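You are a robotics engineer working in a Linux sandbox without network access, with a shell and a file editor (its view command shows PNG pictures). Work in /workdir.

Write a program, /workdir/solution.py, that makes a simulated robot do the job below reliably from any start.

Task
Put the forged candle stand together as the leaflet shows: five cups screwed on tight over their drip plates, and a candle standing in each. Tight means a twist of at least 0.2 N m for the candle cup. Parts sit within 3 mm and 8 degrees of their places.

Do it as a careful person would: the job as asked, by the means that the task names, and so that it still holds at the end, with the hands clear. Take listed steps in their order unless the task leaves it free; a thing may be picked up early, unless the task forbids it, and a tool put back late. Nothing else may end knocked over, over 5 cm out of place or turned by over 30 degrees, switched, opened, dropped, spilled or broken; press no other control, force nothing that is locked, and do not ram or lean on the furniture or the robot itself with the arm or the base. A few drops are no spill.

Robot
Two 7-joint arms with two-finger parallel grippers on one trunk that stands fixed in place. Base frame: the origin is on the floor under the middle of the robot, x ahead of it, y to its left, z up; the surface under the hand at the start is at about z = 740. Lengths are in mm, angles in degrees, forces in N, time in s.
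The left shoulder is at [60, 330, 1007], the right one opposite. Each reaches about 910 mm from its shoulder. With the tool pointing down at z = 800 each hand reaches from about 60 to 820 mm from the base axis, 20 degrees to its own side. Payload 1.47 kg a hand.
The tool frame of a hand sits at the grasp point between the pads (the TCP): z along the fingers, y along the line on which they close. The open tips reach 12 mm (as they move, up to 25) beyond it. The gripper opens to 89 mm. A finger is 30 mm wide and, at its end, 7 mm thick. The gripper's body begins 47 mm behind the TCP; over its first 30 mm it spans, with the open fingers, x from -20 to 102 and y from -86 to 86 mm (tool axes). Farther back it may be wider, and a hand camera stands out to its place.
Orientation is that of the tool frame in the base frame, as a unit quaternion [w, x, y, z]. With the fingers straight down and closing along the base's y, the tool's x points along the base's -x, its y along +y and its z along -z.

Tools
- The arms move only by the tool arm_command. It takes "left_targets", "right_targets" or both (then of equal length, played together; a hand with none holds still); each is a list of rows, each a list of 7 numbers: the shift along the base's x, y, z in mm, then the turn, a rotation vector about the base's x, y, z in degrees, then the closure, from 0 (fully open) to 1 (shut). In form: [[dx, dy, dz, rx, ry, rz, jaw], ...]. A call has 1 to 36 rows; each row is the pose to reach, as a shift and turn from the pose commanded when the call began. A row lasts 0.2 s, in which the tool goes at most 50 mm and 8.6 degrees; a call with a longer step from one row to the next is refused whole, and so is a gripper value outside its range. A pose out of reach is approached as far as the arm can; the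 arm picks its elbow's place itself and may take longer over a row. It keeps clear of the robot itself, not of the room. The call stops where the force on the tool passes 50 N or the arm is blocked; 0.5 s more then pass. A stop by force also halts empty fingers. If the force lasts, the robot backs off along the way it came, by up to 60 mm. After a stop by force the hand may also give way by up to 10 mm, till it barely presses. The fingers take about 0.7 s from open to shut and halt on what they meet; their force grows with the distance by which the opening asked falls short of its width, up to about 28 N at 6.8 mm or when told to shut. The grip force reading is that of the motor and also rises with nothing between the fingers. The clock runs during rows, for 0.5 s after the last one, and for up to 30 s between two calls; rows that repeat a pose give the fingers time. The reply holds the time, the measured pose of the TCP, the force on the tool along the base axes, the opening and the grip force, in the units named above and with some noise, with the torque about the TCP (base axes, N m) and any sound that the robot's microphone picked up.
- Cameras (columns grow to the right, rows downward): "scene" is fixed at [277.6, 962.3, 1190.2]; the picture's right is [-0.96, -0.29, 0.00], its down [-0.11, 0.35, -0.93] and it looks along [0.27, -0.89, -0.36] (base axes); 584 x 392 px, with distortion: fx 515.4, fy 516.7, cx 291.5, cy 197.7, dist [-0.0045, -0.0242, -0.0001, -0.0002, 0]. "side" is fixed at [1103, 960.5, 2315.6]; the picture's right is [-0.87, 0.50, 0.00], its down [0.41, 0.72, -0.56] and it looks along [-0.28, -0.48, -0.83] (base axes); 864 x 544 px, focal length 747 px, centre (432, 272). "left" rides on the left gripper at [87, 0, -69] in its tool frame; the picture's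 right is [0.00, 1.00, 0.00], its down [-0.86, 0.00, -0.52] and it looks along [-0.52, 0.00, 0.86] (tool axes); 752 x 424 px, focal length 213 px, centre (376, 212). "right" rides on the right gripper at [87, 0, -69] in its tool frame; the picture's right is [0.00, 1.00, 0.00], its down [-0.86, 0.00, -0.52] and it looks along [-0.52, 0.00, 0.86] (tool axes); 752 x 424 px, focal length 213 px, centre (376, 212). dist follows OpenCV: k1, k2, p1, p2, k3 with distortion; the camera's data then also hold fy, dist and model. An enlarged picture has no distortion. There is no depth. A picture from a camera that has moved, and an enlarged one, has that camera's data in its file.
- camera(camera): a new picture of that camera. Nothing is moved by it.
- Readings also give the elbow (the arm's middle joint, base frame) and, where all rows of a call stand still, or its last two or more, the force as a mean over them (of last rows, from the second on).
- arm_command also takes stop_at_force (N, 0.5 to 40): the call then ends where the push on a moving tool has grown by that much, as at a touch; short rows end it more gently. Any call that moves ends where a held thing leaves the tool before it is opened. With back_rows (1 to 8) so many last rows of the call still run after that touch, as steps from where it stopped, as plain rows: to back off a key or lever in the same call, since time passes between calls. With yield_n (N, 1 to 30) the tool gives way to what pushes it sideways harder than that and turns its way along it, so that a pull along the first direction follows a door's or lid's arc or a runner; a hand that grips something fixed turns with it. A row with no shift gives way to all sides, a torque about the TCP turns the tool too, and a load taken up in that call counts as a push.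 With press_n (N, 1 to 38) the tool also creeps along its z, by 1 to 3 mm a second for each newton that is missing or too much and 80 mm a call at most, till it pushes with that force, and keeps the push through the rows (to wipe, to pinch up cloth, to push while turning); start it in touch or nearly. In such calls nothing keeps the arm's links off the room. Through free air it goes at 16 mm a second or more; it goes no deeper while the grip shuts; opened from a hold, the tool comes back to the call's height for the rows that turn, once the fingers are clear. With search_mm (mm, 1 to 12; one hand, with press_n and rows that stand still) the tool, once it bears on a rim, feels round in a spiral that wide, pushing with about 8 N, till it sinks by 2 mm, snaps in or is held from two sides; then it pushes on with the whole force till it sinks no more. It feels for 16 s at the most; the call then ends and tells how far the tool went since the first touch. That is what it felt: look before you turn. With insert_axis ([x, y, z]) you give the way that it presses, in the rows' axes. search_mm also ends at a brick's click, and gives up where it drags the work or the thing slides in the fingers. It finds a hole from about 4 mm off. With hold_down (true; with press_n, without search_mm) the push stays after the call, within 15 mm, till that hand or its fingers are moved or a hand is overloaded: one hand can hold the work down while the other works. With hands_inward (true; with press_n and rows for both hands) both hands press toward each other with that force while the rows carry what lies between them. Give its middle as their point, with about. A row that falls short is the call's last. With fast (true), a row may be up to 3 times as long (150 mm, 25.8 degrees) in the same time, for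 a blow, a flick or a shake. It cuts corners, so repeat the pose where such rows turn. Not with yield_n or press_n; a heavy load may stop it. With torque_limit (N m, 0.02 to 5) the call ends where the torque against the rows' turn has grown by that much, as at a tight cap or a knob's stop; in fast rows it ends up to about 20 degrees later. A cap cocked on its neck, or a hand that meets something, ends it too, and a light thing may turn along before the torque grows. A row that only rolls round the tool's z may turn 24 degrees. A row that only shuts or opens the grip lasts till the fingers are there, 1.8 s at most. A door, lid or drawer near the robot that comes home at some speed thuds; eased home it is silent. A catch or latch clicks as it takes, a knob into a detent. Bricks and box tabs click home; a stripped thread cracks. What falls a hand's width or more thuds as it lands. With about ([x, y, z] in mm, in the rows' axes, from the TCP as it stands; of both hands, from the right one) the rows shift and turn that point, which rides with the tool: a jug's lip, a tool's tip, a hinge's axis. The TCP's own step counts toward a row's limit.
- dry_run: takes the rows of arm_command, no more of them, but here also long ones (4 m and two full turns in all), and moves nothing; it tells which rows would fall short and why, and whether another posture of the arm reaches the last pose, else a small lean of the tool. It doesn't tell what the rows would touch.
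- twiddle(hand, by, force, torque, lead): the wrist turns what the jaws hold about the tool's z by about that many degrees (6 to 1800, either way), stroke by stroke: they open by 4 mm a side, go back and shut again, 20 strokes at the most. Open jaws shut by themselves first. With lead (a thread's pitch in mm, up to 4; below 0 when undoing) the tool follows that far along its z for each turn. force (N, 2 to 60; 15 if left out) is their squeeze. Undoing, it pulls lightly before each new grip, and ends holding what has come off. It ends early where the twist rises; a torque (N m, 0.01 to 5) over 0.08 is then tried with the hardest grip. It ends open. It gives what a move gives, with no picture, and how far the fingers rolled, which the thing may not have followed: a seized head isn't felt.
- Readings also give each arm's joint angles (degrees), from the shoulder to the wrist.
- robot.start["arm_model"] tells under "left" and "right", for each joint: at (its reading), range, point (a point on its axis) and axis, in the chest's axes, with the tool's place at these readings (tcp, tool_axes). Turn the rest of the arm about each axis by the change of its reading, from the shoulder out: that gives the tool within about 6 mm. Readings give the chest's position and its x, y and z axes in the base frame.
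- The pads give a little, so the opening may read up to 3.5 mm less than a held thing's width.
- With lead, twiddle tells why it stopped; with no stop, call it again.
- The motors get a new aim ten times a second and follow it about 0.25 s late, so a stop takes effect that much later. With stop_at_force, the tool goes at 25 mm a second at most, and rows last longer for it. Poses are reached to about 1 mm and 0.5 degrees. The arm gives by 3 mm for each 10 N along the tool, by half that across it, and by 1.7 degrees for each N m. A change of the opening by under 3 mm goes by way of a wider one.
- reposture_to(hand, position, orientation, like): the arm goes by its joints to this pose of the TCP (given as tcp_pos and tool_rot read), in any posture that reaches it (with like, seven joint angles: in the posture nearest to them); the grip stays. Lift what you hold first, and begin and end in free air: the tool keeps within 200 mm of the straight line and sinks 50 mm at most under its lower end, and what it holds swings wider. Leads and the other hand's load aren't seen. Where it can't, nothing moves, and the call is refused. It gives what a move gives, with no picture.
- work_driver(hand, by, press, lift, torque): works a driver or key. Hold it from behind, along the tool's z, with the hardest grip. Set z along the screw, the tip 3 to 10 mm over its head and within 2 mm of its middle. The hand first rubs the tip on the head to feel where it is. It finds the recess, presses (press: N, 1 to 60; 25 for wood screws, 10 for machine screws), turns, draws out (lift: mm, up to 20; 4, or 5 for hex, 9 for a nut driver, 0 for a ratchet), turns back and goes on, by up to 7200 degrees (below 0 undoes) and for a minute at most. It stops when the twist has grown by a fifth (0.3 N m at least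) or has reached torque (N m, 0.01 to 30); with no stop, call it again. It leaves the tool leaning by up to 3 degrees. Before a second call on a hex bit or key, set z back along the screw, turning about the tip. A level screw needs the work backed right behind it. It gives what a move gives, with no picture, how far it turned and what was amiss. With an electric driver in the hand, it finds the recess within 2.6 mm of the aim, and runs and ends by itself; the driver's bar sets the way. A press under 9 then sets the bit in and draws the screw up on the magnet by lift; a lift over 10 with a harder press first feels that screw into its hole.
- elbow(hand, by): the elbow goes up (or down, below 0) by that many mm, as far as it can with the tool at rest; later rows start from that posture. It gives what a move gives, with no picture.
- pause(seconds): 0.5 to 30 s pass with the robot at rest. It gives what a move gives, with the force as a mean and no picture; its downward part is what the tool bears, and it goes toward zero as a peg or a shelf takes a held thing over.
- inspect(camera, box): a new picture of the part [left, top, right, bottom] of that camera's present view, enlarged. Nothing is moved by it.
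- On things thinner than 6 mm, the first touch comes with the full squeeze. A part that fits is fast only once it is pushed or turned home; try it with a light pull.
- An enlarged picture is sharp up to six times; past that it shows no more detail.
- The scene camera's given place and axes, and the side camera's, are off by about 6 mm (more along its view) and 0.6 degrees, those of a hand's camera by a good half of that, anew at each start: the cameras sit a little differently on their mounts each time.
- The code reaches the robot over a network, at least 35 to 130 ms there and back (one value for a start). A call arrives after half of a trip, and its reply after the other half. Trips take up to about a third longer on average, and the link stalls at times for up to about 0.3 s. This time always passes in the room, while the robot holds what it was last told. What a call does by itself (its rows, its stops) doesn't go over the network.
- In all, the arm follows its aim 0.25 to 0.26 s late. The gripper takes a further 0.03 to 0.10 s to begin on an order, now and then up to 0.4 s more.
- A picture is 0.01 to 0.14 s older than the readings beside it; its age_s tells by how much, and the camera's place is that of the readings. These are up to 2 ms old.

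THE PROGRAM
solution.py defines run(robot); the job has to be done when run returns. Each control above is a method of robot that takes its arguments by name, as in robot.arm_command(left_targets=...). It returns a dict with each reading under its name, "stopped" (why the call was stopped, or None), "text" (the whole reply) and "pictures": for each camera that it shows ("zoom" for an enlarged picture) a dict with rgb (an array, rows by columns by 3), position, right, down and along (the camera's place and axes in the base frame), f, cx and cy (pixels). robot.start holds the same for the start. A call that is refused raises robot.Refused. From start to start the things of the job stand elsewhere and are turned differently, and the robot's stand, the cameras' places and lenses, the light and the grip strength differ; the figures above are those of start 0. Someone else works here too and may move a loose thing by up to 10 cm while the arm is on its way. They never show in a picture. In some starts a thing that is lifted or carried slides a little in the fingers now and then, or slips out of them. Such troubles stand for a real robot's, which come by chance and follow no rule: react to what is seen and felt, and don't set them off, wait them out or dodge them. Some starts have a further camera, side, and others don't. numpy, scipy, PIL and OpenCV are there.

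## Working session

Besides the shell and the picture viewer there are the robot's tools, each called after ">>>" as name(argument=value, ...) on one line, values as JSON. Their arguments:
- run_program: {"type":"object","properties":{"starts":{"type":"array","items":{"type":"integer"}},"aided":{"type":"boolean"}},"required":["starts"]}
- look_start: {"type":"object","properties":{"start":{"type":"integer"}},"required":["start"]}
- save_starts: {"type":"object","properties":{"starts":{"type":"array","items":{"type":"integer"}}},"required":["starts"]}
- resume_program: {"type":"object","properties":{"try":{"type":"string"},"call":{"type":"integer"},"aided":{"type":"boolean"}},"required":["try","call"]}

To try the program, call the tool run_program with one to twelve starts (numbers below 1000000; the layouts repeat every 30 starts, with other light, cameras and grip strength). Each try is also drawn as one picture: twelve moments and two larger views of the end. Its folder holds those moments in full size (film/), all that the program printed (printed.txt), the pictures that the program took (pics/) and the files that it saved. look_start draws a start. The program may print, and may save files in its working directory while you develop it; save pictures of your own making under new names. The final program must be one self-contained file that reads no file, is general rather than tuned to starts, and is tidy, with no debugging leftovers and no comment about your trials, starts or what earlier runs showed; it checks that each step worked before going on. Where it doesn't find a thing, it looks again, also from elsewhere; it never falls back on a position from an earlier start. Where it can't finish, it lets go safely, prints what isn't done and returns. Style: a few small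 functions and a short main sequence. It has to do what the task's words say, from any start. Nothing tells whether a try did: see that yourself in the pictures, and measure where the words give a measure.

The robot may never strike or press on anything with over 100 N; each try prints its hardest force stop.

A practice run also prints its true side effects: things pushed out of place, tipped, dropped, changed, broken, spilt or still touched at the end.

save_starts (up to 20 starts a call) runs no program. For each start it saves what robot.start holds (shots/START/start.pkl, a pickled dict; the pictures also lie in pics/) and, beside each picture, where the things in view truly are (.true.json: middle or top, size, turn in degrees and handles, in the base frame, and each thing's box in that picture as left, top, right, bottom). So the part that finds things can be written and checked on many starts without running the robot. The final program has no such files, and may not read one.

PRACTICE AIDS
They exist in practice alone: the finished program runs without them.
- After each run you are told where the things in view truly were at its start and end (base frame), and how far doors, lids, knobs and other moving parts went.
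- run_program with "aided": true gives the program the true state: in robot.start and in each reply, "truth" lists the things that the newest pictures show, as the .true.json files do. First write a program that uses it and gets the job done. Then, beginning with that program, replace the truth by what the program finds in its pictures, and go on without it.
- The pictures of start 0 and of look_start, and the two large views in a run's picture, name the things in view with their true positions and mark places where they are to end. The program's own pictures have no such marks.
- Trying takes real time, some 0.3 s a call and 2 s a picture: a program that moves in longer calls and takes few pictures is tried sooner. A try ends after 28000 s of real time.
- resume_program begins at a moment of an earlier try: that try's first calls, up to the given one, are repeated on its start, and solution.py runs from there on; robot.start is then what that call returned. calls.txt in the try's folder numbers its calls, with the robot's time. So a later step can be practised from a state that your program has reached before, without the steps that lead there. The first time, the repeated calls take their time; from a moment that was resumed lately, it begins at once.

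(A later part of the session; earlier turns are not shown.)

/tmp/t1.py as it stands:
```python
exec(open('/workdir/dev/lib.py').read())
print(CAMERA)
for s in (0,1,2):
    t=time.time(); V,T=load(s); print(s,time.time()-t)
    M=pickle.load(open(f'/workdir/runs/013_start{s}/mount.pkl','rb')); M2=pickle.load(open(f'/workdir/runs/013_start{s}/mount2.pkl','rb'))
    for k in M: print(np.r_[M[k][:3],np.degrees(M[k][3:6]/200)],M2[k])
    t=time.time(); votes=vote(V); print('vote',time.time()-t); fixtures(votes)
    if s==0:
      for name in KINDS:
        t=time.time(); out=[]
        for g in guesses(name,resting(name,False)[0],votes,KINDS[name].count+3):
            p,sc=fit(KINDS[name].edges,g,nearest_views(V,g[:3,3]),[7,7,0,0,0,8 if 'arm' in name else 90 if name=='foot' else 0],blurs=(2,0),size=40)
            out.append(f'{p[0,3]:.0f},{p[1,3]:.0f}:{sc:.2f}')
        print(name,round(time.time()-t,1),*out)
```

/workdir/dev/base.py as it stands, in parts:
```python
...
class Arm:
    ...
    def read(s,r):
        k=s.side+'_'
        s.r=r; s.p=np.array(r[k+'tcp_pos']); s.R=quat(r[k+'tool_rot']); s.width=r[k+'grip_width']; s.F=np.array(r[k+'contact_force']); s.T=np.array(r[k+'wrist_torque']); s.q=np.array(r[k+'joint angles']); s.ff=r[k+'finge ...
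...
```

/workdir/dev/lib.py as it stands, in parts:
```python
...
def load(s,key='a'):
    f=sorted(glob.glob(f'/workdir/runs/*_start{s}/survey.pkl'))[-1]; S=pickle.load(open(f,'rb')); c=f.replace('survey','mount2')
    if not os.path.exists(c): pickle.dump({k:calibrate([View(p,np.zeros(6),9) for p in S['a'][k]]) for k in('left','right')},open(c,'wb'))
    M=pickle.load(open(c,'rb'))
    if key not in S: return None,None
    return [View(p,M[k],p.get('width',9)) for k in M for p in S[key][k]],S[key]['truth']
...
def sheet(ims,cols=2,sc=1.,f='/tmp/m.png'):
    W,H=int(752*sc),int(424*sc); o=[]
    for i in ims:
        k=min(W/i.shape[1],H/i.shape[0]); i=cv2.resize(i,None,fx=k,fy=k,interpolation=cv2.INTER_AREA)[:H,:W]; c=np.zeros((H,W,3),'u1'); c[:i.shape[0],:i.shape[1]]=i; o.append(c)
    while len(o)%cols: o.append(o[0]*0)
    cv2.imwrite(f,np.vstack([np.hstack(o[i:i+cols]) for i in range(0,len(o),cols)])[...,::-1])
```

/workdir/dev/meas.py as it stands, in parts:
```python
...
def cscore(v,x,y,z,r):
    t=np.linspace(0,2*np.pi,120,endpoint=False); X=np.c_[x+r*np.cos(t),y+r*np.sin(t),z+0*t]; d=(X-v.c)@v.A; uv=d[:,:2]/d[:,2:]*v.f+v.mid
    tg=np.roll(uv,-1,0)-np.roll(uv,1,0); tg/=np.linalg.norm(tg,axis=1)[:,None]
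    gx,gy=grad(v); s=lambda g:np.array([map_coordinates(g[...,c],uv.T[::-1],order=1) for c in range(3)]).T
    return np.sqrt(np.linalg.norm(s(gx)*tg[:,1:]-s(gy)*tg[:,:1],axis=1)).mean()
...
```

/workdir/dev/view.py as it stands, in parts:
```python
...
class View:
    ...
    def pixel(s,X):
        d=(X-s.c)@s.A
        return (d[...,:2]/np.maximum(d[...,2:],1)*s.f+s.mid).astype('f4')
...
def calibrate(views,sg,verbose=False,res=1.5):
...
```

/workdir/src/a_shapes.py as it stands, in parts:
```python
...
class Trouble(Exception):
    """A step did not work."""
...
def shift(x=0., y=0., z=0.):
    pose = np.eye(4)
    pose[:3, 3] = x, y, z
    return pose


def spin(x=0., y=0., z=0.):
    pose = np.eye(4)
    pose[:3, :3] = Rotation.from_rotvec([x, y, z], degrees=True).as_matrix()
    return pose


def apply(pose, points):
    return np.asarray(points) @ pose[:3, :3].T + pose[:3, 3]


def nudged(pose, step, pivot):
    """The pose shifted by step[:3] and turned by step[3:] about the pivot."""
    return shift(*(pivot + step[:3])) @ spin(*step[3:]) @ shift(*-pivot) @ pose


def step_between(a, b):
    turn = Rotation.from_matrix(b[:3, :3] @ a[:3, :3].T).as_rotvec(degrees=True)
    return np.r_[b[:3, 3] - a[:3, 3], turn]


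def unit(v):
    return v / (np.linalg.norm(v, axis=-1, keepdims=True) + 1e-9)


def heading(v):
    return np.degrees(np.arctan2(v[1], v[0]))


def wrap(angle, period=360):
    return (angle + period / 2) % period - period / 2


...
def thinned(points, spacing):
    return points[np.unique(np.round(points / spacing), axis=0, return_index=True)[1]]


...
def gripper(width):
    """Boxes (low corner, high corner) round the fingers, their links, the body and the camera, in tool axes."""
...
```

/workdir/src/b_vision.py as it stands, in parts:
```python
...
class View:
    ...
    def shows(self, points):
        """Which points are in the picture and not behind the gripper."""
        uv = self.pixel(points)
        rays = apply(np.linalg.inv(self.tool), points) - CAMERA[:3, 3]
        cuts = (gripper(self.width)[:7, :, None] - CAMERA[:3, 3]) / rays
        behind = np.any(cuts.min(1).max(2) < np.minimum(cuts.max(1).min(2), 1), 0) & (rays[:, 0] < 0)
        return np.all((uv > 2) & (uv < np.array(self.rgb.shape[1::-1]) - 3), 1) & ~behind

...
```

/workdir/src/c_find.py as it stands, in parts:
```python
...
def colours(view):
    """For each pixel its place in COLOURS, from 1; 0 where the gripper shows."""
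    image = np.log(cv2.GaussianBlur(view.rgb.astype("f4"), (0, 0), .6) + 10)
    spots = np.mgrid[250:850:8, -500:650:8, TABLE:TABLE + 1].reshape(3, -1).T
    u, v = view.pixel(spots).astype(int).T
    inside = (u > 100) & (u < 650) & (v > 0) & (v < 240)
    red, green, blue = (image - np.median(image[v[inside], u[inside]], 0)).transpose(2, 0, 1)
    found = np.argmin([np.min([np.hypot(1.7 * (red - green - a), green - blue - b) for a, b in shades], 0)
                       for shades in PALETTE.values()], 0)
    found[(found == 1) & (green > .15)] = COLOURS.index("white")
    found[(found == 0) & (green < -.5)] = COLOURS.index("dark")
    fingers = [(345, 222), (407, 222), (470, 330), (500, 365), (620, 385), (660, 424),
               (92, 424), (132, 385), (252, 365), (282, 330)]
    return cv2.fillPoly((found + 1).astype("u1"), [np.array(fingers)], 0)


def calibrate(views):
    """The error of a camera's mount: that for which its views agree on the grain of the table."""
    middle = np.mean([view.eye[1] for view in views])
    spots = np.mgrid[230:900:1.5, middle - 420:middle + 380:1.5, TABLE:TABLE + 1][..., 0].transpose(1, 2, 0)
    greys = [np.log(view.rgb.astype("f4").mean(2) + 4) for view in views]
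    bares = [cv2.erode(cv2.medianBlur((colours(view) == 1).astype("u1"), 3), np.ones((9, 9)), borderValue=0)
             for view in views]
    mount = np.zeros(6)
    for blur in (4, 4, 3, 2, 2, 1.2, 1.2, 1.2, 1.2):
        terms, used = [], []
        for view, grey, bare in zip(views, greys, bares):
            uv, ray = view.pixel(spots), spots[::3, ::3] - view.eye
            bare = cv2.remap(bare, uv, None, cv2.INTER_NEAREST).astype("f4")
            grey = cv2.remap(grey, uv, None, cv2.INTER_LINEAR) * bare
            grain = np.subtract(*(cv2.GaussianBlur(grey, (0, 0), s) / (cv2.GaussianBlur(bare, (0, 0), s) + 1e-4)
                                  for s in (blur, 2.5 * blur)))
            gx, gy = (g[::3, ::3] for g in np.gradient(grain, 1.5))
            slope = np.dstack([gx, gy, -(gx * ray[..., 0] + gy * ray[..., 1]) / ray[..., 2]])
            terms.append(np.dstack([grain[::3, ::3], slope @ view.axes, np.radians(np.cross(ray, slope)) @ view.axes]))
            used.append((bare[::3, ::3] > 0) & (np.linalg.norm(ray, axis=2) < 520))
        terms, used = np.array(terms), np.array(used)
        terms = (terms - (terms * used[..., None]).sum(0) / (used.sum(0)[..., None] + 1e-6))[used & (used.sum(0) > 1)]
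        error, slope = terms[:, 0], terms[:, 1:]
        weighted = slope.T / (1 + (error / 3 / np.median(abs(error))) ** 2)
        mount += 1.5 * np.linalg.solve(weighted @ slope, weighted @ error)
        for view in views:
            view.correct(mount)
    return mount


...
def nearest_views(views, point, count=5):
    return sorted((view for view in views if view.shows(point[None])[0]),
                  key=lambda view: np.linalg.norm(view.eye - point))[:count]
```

```bash
cd /workdir; sed -i '/mount.pkl/d;/for k in M/d' /tmp/t1.py; python3 /tmp/t1.py; python3 - <<'E'
exec(open('/workdir/dev/lib.py').read())
import view as old
S=pickle.load(open('/workdir/runs/013_start0/survey.pkl','rb'))
for k,sg in(('left',1),('right',-1)):
    m=old.calibrate([old.View(p) for p in [S['start'][k]]+S['a'][k]],sg); print(np.r_[m[:3],np.degrees(m[3:6]/200)],pickle.load(open('/workdir/runs/013_start0/mount2.pkl','rb'))[k])
E
```

```text
[[  0.    -0.86  -0.52  86.63]
 [  1.     0.     0.     0.05]
 [  0.    -0.52   0.86 -69.25]
 [  0.     0.     0.     1.  ]]
0 0.034273386001586914
vote 2.9623382091522217
fixture 700 1758 [527. 264.] [ 58. 288.] 2
fixture 700 3477 [ 666. -255.] [141. 241.] 30
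fixture 2500 10516 [ 982. -212.] [411. 330.] 90
foot 1.2 688,2:0.86 689,-11:0.21 674,-0:0.20 695,-35:0.08
long arm 9.3 771,278:0.69 770,290:0.30 772,255:0.31 347,707:0.11
short arm 9.2 678,440:0.64 766,319:0.18 770,278:0.29 771,257:0.24
plate 0.7 677,-352:1.09 632,-274:0.99 678,-195:1.02 723,-273:0.92 586,-196:0.94 623,-268:0.09 724,-259:0.18 578,-182:0.20
candle 0.6 518,375:0.36 530,153:0.51 526,265:0.42 527,208:0.45 524,321:0.56 511,356:0.32 548,181:0.22 514,292:0.31
collar 0.3 512,70:1.05 509,58:0.04 1094,-500:0.17 1104,-509:0.17
sleeve 0.5 898,204:1.03 146,-209:0.11 149,214:0.11 151,-169:0.10
cup 0.7 411,-251:1.01 445,46:0.99 733,-437:1.02 899,201:0.37 459,144:1.00 519,-13:0.91 769,268:0.20 674,445:0.12
spindle 0.5 413,-247:0.40 446,47:0.46 897,203:0.34 520,-14:0.45
1 6.184599161148071
vote 2.0773816108703613
fixture 700 1258 [450. 282.] [ 55. 286.] 25
fixture 700 3453 [ 740. -280.] [241. 140.] 88
fixture 2500 11873 [ 994. -294.] [462. 306.] 90
2 6.061301946640015
vote 2.062669515609741
fixture 700 1567 [512. 463.] [ 58. 291.] 7
fixture 700 3458 [ 731. -131.] [243. 142.] 72
fixture 2500 8328 [1011. -137.] [426. 279.] 88Traceback (most recent call last):
  File "<stdin>", line 2, in <module>
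ModuleNotFoundError: No module named 'view'
```

```bash
cd /workdir; sed -i '1s/.*/import glob,pickle,os,sys,time; sys.path.insert(0,"\/workdir\/dev")/' dev/lib.py; cat > /tmp/t2.py <<'E'
exec(open('/workdir/dev/lib.py').read())
import view as old
S=pickle.load(open('/workdir/runs/013_start0/survey.pkl','rb'))
for k,sg in(('left',1),('right',-1)):
    m=old.calibrate([old.View(p) for p in [S['start'][k]]+S['a'][k]],sg); print(np.r_[m[:3],np.degrees(m[3:6]/200)],pickle.load(open('/workdir/runs/013_start0/mount2.pkl','rb'))[k])
COL=np.array([(0,0,0),(200,170,130),(90,90,200),(230,230,120),(120,70,30),(255,110,40),(220,170,0),(255,255,255),(60,60,60)],'u1')
rows=[]
for s in (0,3):
  V,T=load(s)
  for name in ('bright spindle','candle'):
    t=[t for t in T if t['name']==name][0]; c=np.array(t['centre']); a=[];b=[]
    for v in nearest_views(V,c,5):
        u=v.pixel(c); crop=lambda im,i:cv2.warpAffine(im,np.array([[2.8,0,70-2.8*u[0]],[0,2.8,90-2.8*u[1]]]),(140,180),flags=i)
        a.append(crop(v.rgb,2)); b.append(crop(COL[colours(v)],0))
    while len(a)<5: a.append(a[0]*0); b.append(a[-1])
    rows.append(np.hstack(a+b))
cv2.imwrite('/tmp/m.png',np.vstack(rows)[...,::-1])
E
python3 /tmp/t2.py
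```

```text
[-0.73 -0.18  1.8   0.22 -0.02 -0.18] [-0.58 -0.44  1.67  0.2  -0.04 -0.18]
[ 1.37 -1.37 -1.33  0.41  0.15 -0.19] [ 1.37 -1.44 -1.33  0.42  0.15 -0.2 ]
```

View /tmp/m.png

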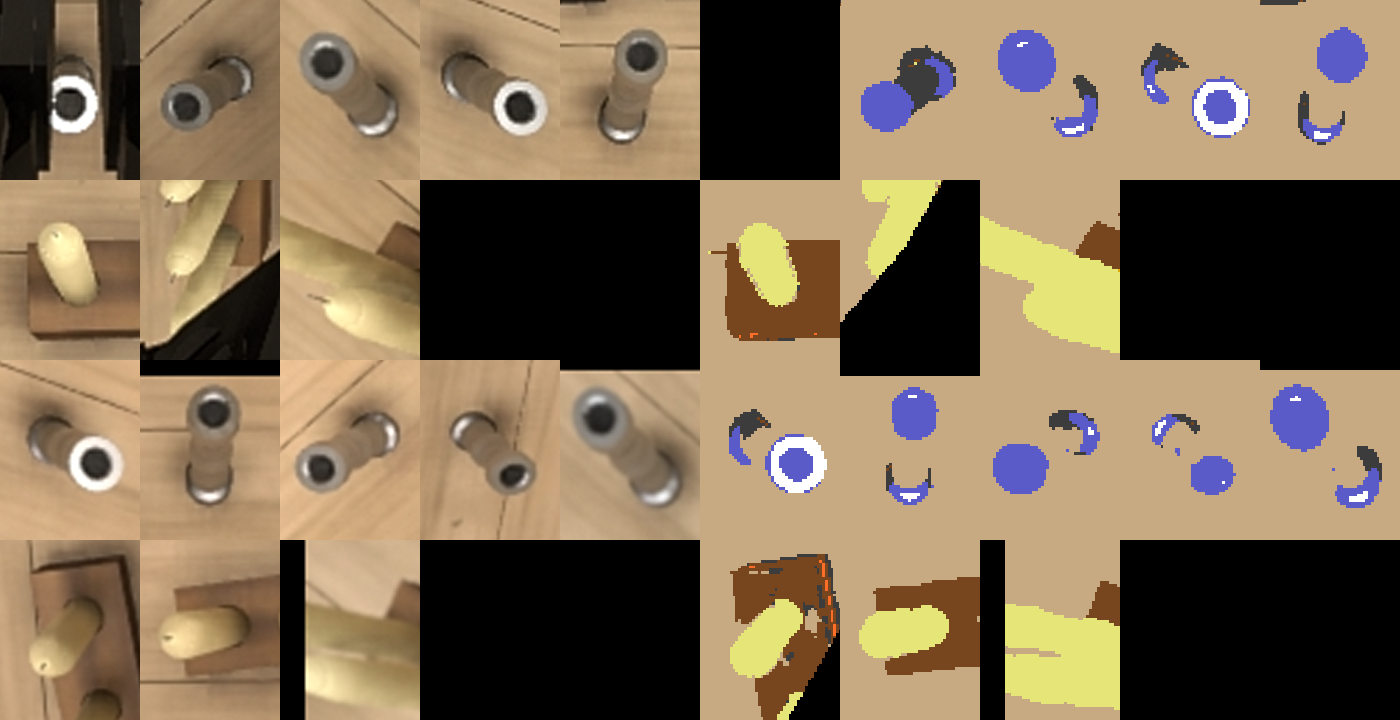

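```bash
cd /workdir; cat > /tmp/t3.py <<'E'
exec(open('/workdir/dev/lib.py').read())
S=np.array([60,330,1007.])
P=np.mgrid[270:931:30,-660:661:30,770:771].reshape(3,-1).T.astype(float); sh=(23,45)
wt=np.where((P[:,0]>870)&(abs(P[:,1])>500),.3,1)*np.where(abs(P[:,1])>600,.5,1)
mask=cv2.fillPoly(np.ones((424,752),'u1'),[np.array([(345,222),(407,222),(470,330),(500,365),(620,385),(660,424),(92,424),(132,385),(252,365),(282,330)])],0)
def cov(c):
    T=aim(c[:3],c[3],c[4])@CAMERA; r=(P-T[:3,3])@T[:3,:3]; uv=(r[:,:2]/np.maximum(r[:,2:],1)*213+(376,212)).astype(int)
    ok=(uv[:,0]>10)&(uv[:,0]<742)&(uv[:,1]>10)&(uv[:,1]<414); ok[ok]=mask[uv[ok,1],uv[ok,0]]>0
    w=(ok*np.clip(2.2-np.linalg.norm(P[:,:2]-T[:2,3],axis=1)/280,0,1)).reshape(sh); return (w+w[:,::-1]).ravel()
C=[]
for x in range(300,761,60):
  for y in range(60,601,60):
    az=heading(np.array([x,y])-S[:2])
    for yaw in range(-120,121,30):
      for t in (10,25,40):
        T=aim((x,y,1020),yaw,t); F=T[:3,3]-246.8*T[:3,2]; d=S-F; W=F+76*unit(d-T[:3,2]*(d@T[:3,2]))
        if 330<np.linalg.norm(W-S)<625 and abs(wrap(yaw-az))<=100 and apply(T,(110,0,-62))[0]<800 and np.linalg.norm((W-S)[:2])>200 and F[1]>60: C.append((x,y,1020,yaw,t))
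C=np.array(C); A=np.array([cov(c) for c in C]); print(len(C))
val=lambda c:(wt*(1-np.exp(-c/2.))).sum(-1)/wt.sum()
old=[(480,480,1000,90,15),(700,500,1000,20,35),(760,250,1000,0,40),(620,40,1000,-40,25),(400,60,1000,-80,10),(380,330,1000,0,30)]
c=sum(cov(np.array(o)) for o in old); print(val(c)); print(c.reshape(sh)[::3,22::2].round(1))
for n in (7,):
    best=None
    for seed in range(5):
        I=list(np.random.default_rng(seed).integers(len(C),size=n))
        for it in range(4*n):
            I.pop(0); I.append(val(A[I].sum(0)+A).argmax())
        v=val(A[I].sum(0))
        if best is None or v>best[0]: best=v,I
    print(best[0],C[best[1]].tolist()); print(A[best[1]].sum(0).reshape(sh)[::3,22::2].round(1))
E
python3 /tmp/t3.py
```

```text
1054
0.7895398620840208
[[5.4 4.5 4.2 3.7 1.5 1.4 1.3 1.  2.  2.  2.  1.9]
 [6.  4.8 3.6 2.3 2.  0.7 1.5 2.3 2.  2.  2.  2. ]
 [6.  4.8 4.6 2.4 2.2 1.9 1.7 1.5 2.3 2.  2.  3. ]
 [5.9 4.7 3.5 3.3 3.  3.  2.6 2.6 2.4 2.  3.  2.9]
 [8.3 7.1 5.  5.8 5.4 5.8 4.5 4.2 3.3 3.  3.8 3.4]
 [8.  8.  6.8 6.3 6.  5.8 5.4 5.  3.6 3.2 3.8 3.3]
 [6.3 6.1 5.4 5.7 3.6 3.4 3.9 3.7 3.4 3.2 3.  2.7]
 [4.6 4.5 4.  4.  4.  3.6 3.2 3.1 3.  2.8 2.6 2.3]]
0.9343928000905214 [[540, 180, 1020, 0, 40], [600, 360, 1020, 90, 25], [600, 240, 1020, 90, 40], [540, 300, 1020, -60, 40], [480, 60, 1020, 0, 40], [480, 240, 1020, 0, 25], [600, 360, 1020, 90, 25]]
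[[3.4 4.1 4.2 4.2 4.1 4.  3.5 4.2 4.3 3.6 2.9 2.2]
 [4.  3.8 6.1 6.7 7.1 6.4 4.8 5.2 4.8 5.  4.2 3.4]
 [6.  5.9 5.6 6.  7.4 5.7 7.  6.4 6.  5.3 4.7 3.8]
 [8.  7.  6.7 6.2 4.5 5.7 7.  6.4 6.  5.4 4.9 4. ]
 [8.  7.9 7.6 7.1 6.1 5.5 7.9 7.3 6.8 5.3 4.8 3.9]
 [8.  7.8 7.4 6.3 6.8 8.2 7.6 7.  6.6 6.  5.3 3.7]
 [5.7 5.6 7.6 7.4 7.  6.6 6.1 5.6 5.1 4.6 4.  3.4]
 [4.4 3.9 6.2 6.3 6.2 5.8 5.3 4.8 4.4 3.8 3.2 2.5]]
```

```bash
cd /workdir; python3 - <<'E'
s=open('/tmp/t3.py').read()
s=s.replace(".reshape(sh); return (w+w[:,::-1]).ravel()",""")
    d=T[:2,3]-P[:,:2]; B=np.array([(0,0),(170,0),(0,170),(-170,0),(0,-170)]); k=np.exp(-((d[None]-B[:,None])**2).sum(2)/2/90**2)+1e-30; k/=k.sum(0)
    w=(w*k).reshape(5,*sh); return (w+w[[0,1,4,3,2],:,::-1]).reshape(5,-1).astype('f4')""").replace("w=(ok*","w=((ok*")
s=s.replace("val=lambda c:(wt*(1-np.exp(-c/2.))).sum(-1)/wt.sum()","val=lambda c:(wt*(1-np.exp(-(1-np.exp(-1.5*c)).sum(-2)/1.3))).sum(-1)/wt.sum()")
s=s.replace("print(c.reshape(sh)[::3,22::2].round(1))","").replace("A[best[1]].sum(0).reshape","A[best[1]].sum((0,1)).reshape").replace('in (7,)','in (7,8)').replace('range(5)','range(3)')
open('/tmp/t3.py','w').write(s)
E
python3 /tmp/t3.py
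```

```text
1054
0.8372584305971097
0.9022555374793517 [[540, 600, 1020, -60, 40], [360, 480, 1020, 120, 10], [720, 180, 1020, 0, 25], [360, 120, 1020, 30, 25], [720, 480, 1020, 60, 10], [720, 300, 1020, -60, 25], [480, 240, 1020, 0, 25]]
[[2.9 2.9 2.  4.2 4.1 3.6 3.7 4.4 4.3 4.  3.6 2.1]
 [5.1 4.3 4.2 4.1 3.8 4.1 3.8 4.9 4.8 4.5 4.1 2.7]
 [5.8 5.9 6.5 5.2 4.5 4.  5.4 4.2 5.6 5.3 3.2 2.8]
 [8.  7.2 7.  6.1 5.7 5.1 4.4 6.1 4.9 3.7 3.4 3. ]
 [8.  8.  6.3 6.  5.6 5.1 4.4 4.  5.  4.8 4.5 4.1]
 [7.9 7.8 6.5 5.7 5.3 5.4 3.9 4.8 4.8 4.6 4.2 3.8]
 [4.5 4.1 4.1 4.1 4.6 4.6 4.6 4.4 4.4 4.4 4.1 3.6]
 [2.4 3.4 3.6 3.6 3.6 4.  4.  3.9 4.  3.9 3.6 2.1]]
0.9138733087747525 [[720, 480, 1020, 60, 10], [720, 180, 1020, 30, 25], [300, 480, 1020, -60, 40], [360, 120, 1020, 30, 25], [600, 600, 1020, 60, 10], [720, 180, 1020, -60, 10], [540, 300, 1020, 0, 25], [300, 600, 1020, 30, 10]]
[[3.2 2.5 2.3 4.1 3.9 3.6 3.6 2.7 3.3 3.1 3.5 3.1]
 [6.2 5.  6.1 5.1 4.4 5.5 5.2 4.5 5.2 4.9 4.4 3.8]
 [6.  6.6 6.7 6.6 5.8 5.5 5.3 6.  5.7 6.3 5.4 5. ]
 [6.  6.5 6.7 5.8 6.7 5.4 5.3 6.1 4.9 4.8 5.6 4.3]
 [6.  5.9 6.4 6.5 5.9 4.9 5.1 5.  5.  4.9 4.7 4.3]
 [7.9 7.7 5.6 5.7 5.4 4.1 3.9 4.7 4.7 4.7 4.4 4. ]
 [6.2 5.8 5.8 5.7 5.7 5.5 5.5 5.4 5.3 5.1 4.5 3.2]
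 [2.4 3.4 3.6 3.8 4.  3.9 4.  4.  3.9 2.7 2.4 1.2]]
```

```bash
cd /workdir; python3 - <<'E'
s=open('src/c_find.py').read()
a=s.index('    fingers = [(345'); b=s.index('def calibrate')
s=s[:a]+'''    rows, columns = np.mgrid[4:len(found):8, 4:found.shape[1]:8]
    rays = np.c_[(np.c_[columns.ravel(), rows.ravel()] - view.middle) / view.f, np.ones(rows.size)] @ view.axes.T
    free = cv2.erode(view.shows(view.eye + 300 * rays).reshape(rows.shape).astype("u1"), np.ones((3, 3)))
    return (found + 1).astype("u1") * cv2.resize(free, found.shape[::-1], interpolation=cv2.INTER_NEAREST)


'''+s[b:]
open('src/c_find.py','w').write(s)
E
cat > src/d_hand.py <<'E'


# ---------------------------------------------------------------- the hands

UPPER_ARM, FOREARM, REACH = 297.7, 351.2, 640
MARGINS = np.array([2, 3, 6, 2, 3, 6, 3, 8, 10, 8, 8])
NOTHING = np.zeros((0, 3))


class Hand:
    """An arm with its gripper and camera. It may hold a thing, whose pose in tool axes is then hold."""

    def __init__(self, robot, side):
        self.robot, self.side, self.sign = robot, side, 1 if side == "left" else -1
        self.shoulder = np.array([60., 330 * self.sign, 1007])
        self.lens = robot.start["pictures"][side]
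        self.mount, self.bias, self.lag = np.zeros((3, 6))
        self.held, self.hold, self.jaw = None, None, 0.
        self.read(robot.start)

    def read(self, reply):
        self.reading = shift(*reply[f"{self.side}_tcp_pos"])
        self.reading[:3, :3] = Rotation.from_quat(np.roll(reply[f"{self.side}_tool_rot"], -1)).as_matrix()
        self.pose = nudged(self.reading, self.bias, self.reading[:3, 3])
        self.width, self.force = reply[f"{self.side}_grip_width"], np.array(reply[f"{self.side}_contact_force"])
        if self.held:
            self.held.pose = self.pose @ self.hold
        return reply

    def call(self, tool, **arguments):
        try:
            reply = self.read(getattr(self.robot, tool)(**arguments))
        except self.robot.Refused as refusal:
            raise Trouble(f"the {self.side} hand refused: {refusal}")
        if self.held and self.width < self.held.kind.width / 2:
            name, self.held = self.held.name, None
            raise Trouble(f"the {name} left the fingers")
        return reply

    def send(self, steps, **options):
        rows = [[*map(float, step), self.jaw] for step in steps]
        return self.call("arm_command", **{f"{self.side}_targets": rows}, **options)["stopped"]

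    def grip(self, width):
        self.jaw = float(1 - width / 89)
        self.send([np.zeros(6)])

    def look(self, points=None):
        """A picture, enlarged round the points if there are any. It also tells where the tool truly is."""
        if points is None:
            picture = self.call("camera", camera=self.side)["pictures"][self.side]
        else:
            rays = apply(np.linalg.inv(self.pose @ CAMERA), points)
            uv = rays[:, :2] / rays[:, 2:].clip(20) * self.lens["f"] + (self.lens["cx"], self.lens["cy"])
            size = np.array(self.lens["rgb"].shape[1::-1])
            half = np.clip(max((np.ptp(uv, axis=0) + 30) / size), 1 / 5, 1) * size / 2
            middle = np.clip((uv.min(0) + uv.max(0)) / 2, half, size - half)
            box = np.r_[middle - half, middle + half].astype(int).tolist()
            picture = self.call("inspect", camera=self.side, box=box)["pictures"]["zoom"]
        view = View(picture, self.mount, self.width)
        self.bias, self.pose = step_between(self.reading, view.tool), view.tool
        return view

    def joints(self, pose):
        """Where the flange, the wrist and the raised elbow are for this pose of the tool."""
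        flange = pose[:3, 3] - 246.8 * pose[:3, 2]
        back = self.shoulder - flange
        wrist = flange + 76 * unit(back - pose[:3, 2] * (back @ pose[:3, 2]))
        way, span = unit(wrist - self.shoulder), np.linalg.norm(wrist - self.shoulder)
        along = (span ** 2 + UPPER_ARM ** 2 - FOREARM ** 2) / 2 / span
        rise = np.sqrt(max(UPPER_ARM ** 2 - along ** 2, 0))
        return flange, wrist, self.shoulder + along * way + rise * unit(UP - way * way[2])

    def stretch(self, pose):
        return np.linalg.norm(self.joints(pose)[1] - self.shoulder)

    def twist(self, pose):
        """How far the camera is turned from facing away from the shoulder, and the bearing of that way."""
        bearing = heading(pose[:3, 3] - 246.8 * pose[:3, 2] - self.shoulder)
        return wrap(heading(pose[:3, 1]) + 90 - bearing), bearing

    def reaches(self, pose):
        flange, wrist, _ = self.joints(pose)
        return (260 < np.linalg.norm(wrist - self.shoulder) < REACH and abs(self.twist(pose)[0]) < 135
                and np.linalg.norm((wrist - self.shoulder)[:2]) > 150 and flange[0] > 230)

    def drawn_in(self, pose):
        """The pose moved toward the shoulder as far as the arm needs."""
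        for _ in range(6):
            excess = max(self.stretch(pose) - REACH, 0)
            pose = shift(*excess * unit(self.shoulder - self.joints(pose)[1])[:2]) @ pose
        return pose

    def room(self, pose, width, points):
        """The space, beyond a margin, between the arm at this pose and the points or the table."""
        boxes, local = gripper(width), apply(np.linalg.inv(pose), points)
        local = local[np.all(abs(local - (25, 0, -130)) < (125, 125, 195), 1)]
        outside = np.maximum(boxes[:, :1] - local, local - boxes[:, 1:]).clip(0)
        gaps = np.linalg.norm(outside, axis=2).min(1, initial=40)
        floor = (boxes * pose[2, :3]).min(1).sum(1) + pose[2, 3] - TABLE + 30 * (MARGINS < 4)
        room = (np.minimum(gaps, floor) - MARGINS).min()
        flange, wrist, elbow = self.joints(pose)
        points = points[points[:, 2] > min(flange[2], wrist[2], elbow[2]) - 100]
        for a, b in ((flange, wrist), (wrist, elbow)):
            part = np.clip((points - a) @ (b - a) / ((b - a) @ (b - a)), 0, 1)
            room = min(room, np.linalg.norm(points - a - part[:, None] * (b - a), axis=1).min(initial=200) - 65)
        return room

    def trace(self, corners, pace):
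        """Evenly spaced poses through the corners, turning the way that keeps the wrist within its range."""
        poses = []
        for a, b in zip(corners, corners[1:]):
            swing = sum(self.twist(b)) - sum(self.twist(a))
            rest = step_between(a, spin(z=-swing) @ b)[3:]
            way = b[:3, 3] - a[:3, 3]
            count = int(max(np.linalg.norm(way) / pace, np.hypot(swing, np.linalg.norm(rest)) / 7.5)) + 1
            for part in np.arange(1, count + 1) / count:
                pose = spin(z=part * swing) @ spin(*part * rest) @ a
                pose[:3, 3] = a[:3, 3] + part * way
                poses.append(self.drawn_in(pose))
        return poses

    def move(self, *corners, pace=35, touch=None):
        """Goes through the corners. With touch it ends at that force, and tells whether it did."""
        poses = self.trace([self.pose, *corners], pace)
        for first in range(0, len(poses), 22):
            start, some = nudged(self.pose, -self.lag, self.pose[:3, 3]), poses[first:first + 22]
            options = {"stop_at_force": touch} if touch else {}
            stopped = self.send([step_between(start, pose) for pose in some], **options)
            miss = step_between(some[-1], self.pose)
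            self.lag = .7 * miss * (not stopped and abs(miss).max() < 3)
            if stopped and touch and "as much as was asked" in stopped:
                return True
            if stopped and abs(miss).max() > 4:
                raise Trouble(stopped)
        return False

    def route(self, goal, points):
        """The corners of a low way to the goal that is clear of the points, and the room on it."""
        tree, ways = cKDTree(points), []
        load = apply(self.hold, thinned(self.held.outline, 10)) if self.held else NOTHING
        lowest = min(self.pose[2, 3], goal[2, 3])
        for height in np.arange(lowest, 1200, 30):
            corners = [self.drawn_in(shift(z=max(height - end[2, 3], 0)) @ end) for end in (self.pose, goal)] + [goal]
            poses = self.trace([self.pose, *corners], 25)
            rooms = np.array([min(self.room(pose, self.width, points), 30,
                                  tree.query(apply(pose, load), distance_upper_bound=35)[0].min(initial=35) - 5,
                                  apply(pose, load)[:, 2].min(initial=2000) - TABLE) for pose in poses])
            ends = np.min([np.linalg.norm([pose[:3, 3] - end[:3, 3] for pose in poses], axis=1)
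                           for end in (self.pose, goal)], 0)
            ways.append((np.min(rooms - np.minimum(ends / 3, 22)), corners))
            if ways[-1][0] > 0:
                break
        return max(ways, key=lambda way: way[0])

    def travel(self, goal, points):
        room, corners = self.route(goal, points)
        if room < -18:
            raise Trouble(f"no clear way for the {self.side} hand")
        self.move(*corners)

    def rest_pose(self):
        return aim((300, 580 * self.sign, 1060), 50 * self.sign)

    def unwind(self):
        """Takes up the working posture, elbow raised and wrist in mid range, at the rest pose."""
        pose = self.rest_pose()
        twist, bearing = self.twist(pose)
        self.call("reposture_to", hand=self.side, position=pose[:3, 3].tolist(),
                  orientation=np.roll(Rotation.from_matrix(pose[:3, :3]).as_quat(), 1).tolist(),
                  like=[-self.sign * float(bearing), 0, 0, 115, 0, 60, self.sign * float(twist)])
        self.lag = np.zeros(6)
E
cat > solution.py <<'E'
exec(open('/workdir/dev/lib.py').read())
LOOKOUTS=[(360,480,120,10),(720,480,60,10),(540,600,-60,40),(720,300,-60,25),(720,180,0,25),(480,240,0,25),(360,120,30,25)]
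def run(robot):
    H=[Hand(robot,s) for s in('left','right')]; S={'a':{}}; T={}
    for h in H:
        h.jaw=1-9/89; h.send([[0,0,max(1050-h.pose[2,3],0)*k/3,0,0,0] for k in(1,2,3)]); h.unwind()
    for h in H:
        S['a'][h.side]=[]
        for x,y,yaw,t in LOOKOUTS:
            h.move(aim((x,y*h.sign,1020),yaw*h.sign,t),pace=45)
            r=h.call('camera',camera=h.side); S['a'][h.side].append(dict(r['pictures'][h.side],width=h.width))
            for t in r['truth']: T[t['name'],tuple(t['centre'])]=t
        h.move(h.rest_pose(),pace=45)
    S['a']['truth']=list(T.values()); pickle.dump(S,open('survey.pkl','wb'))
    open('log.txt','w').write(str([(p['rgb'].shape,p['f']) for p in [robot.inspect(camera='left',box=b)['pictures']['zoom'] for b in([300,100,450,250],[300,100,400,300],[200,100,500,200])]])+str(h.lens['f']))
E
python3 -c "
exec(open('dev/lib.py').read())
V,T=load(0); sheet([np.where(colours(v)[...,None]>0,v.rgb,v.rgb//2+np.array([100,0,0],'u1')) for v in V[:2]],2,.8)"
```

```text
(no output)
```

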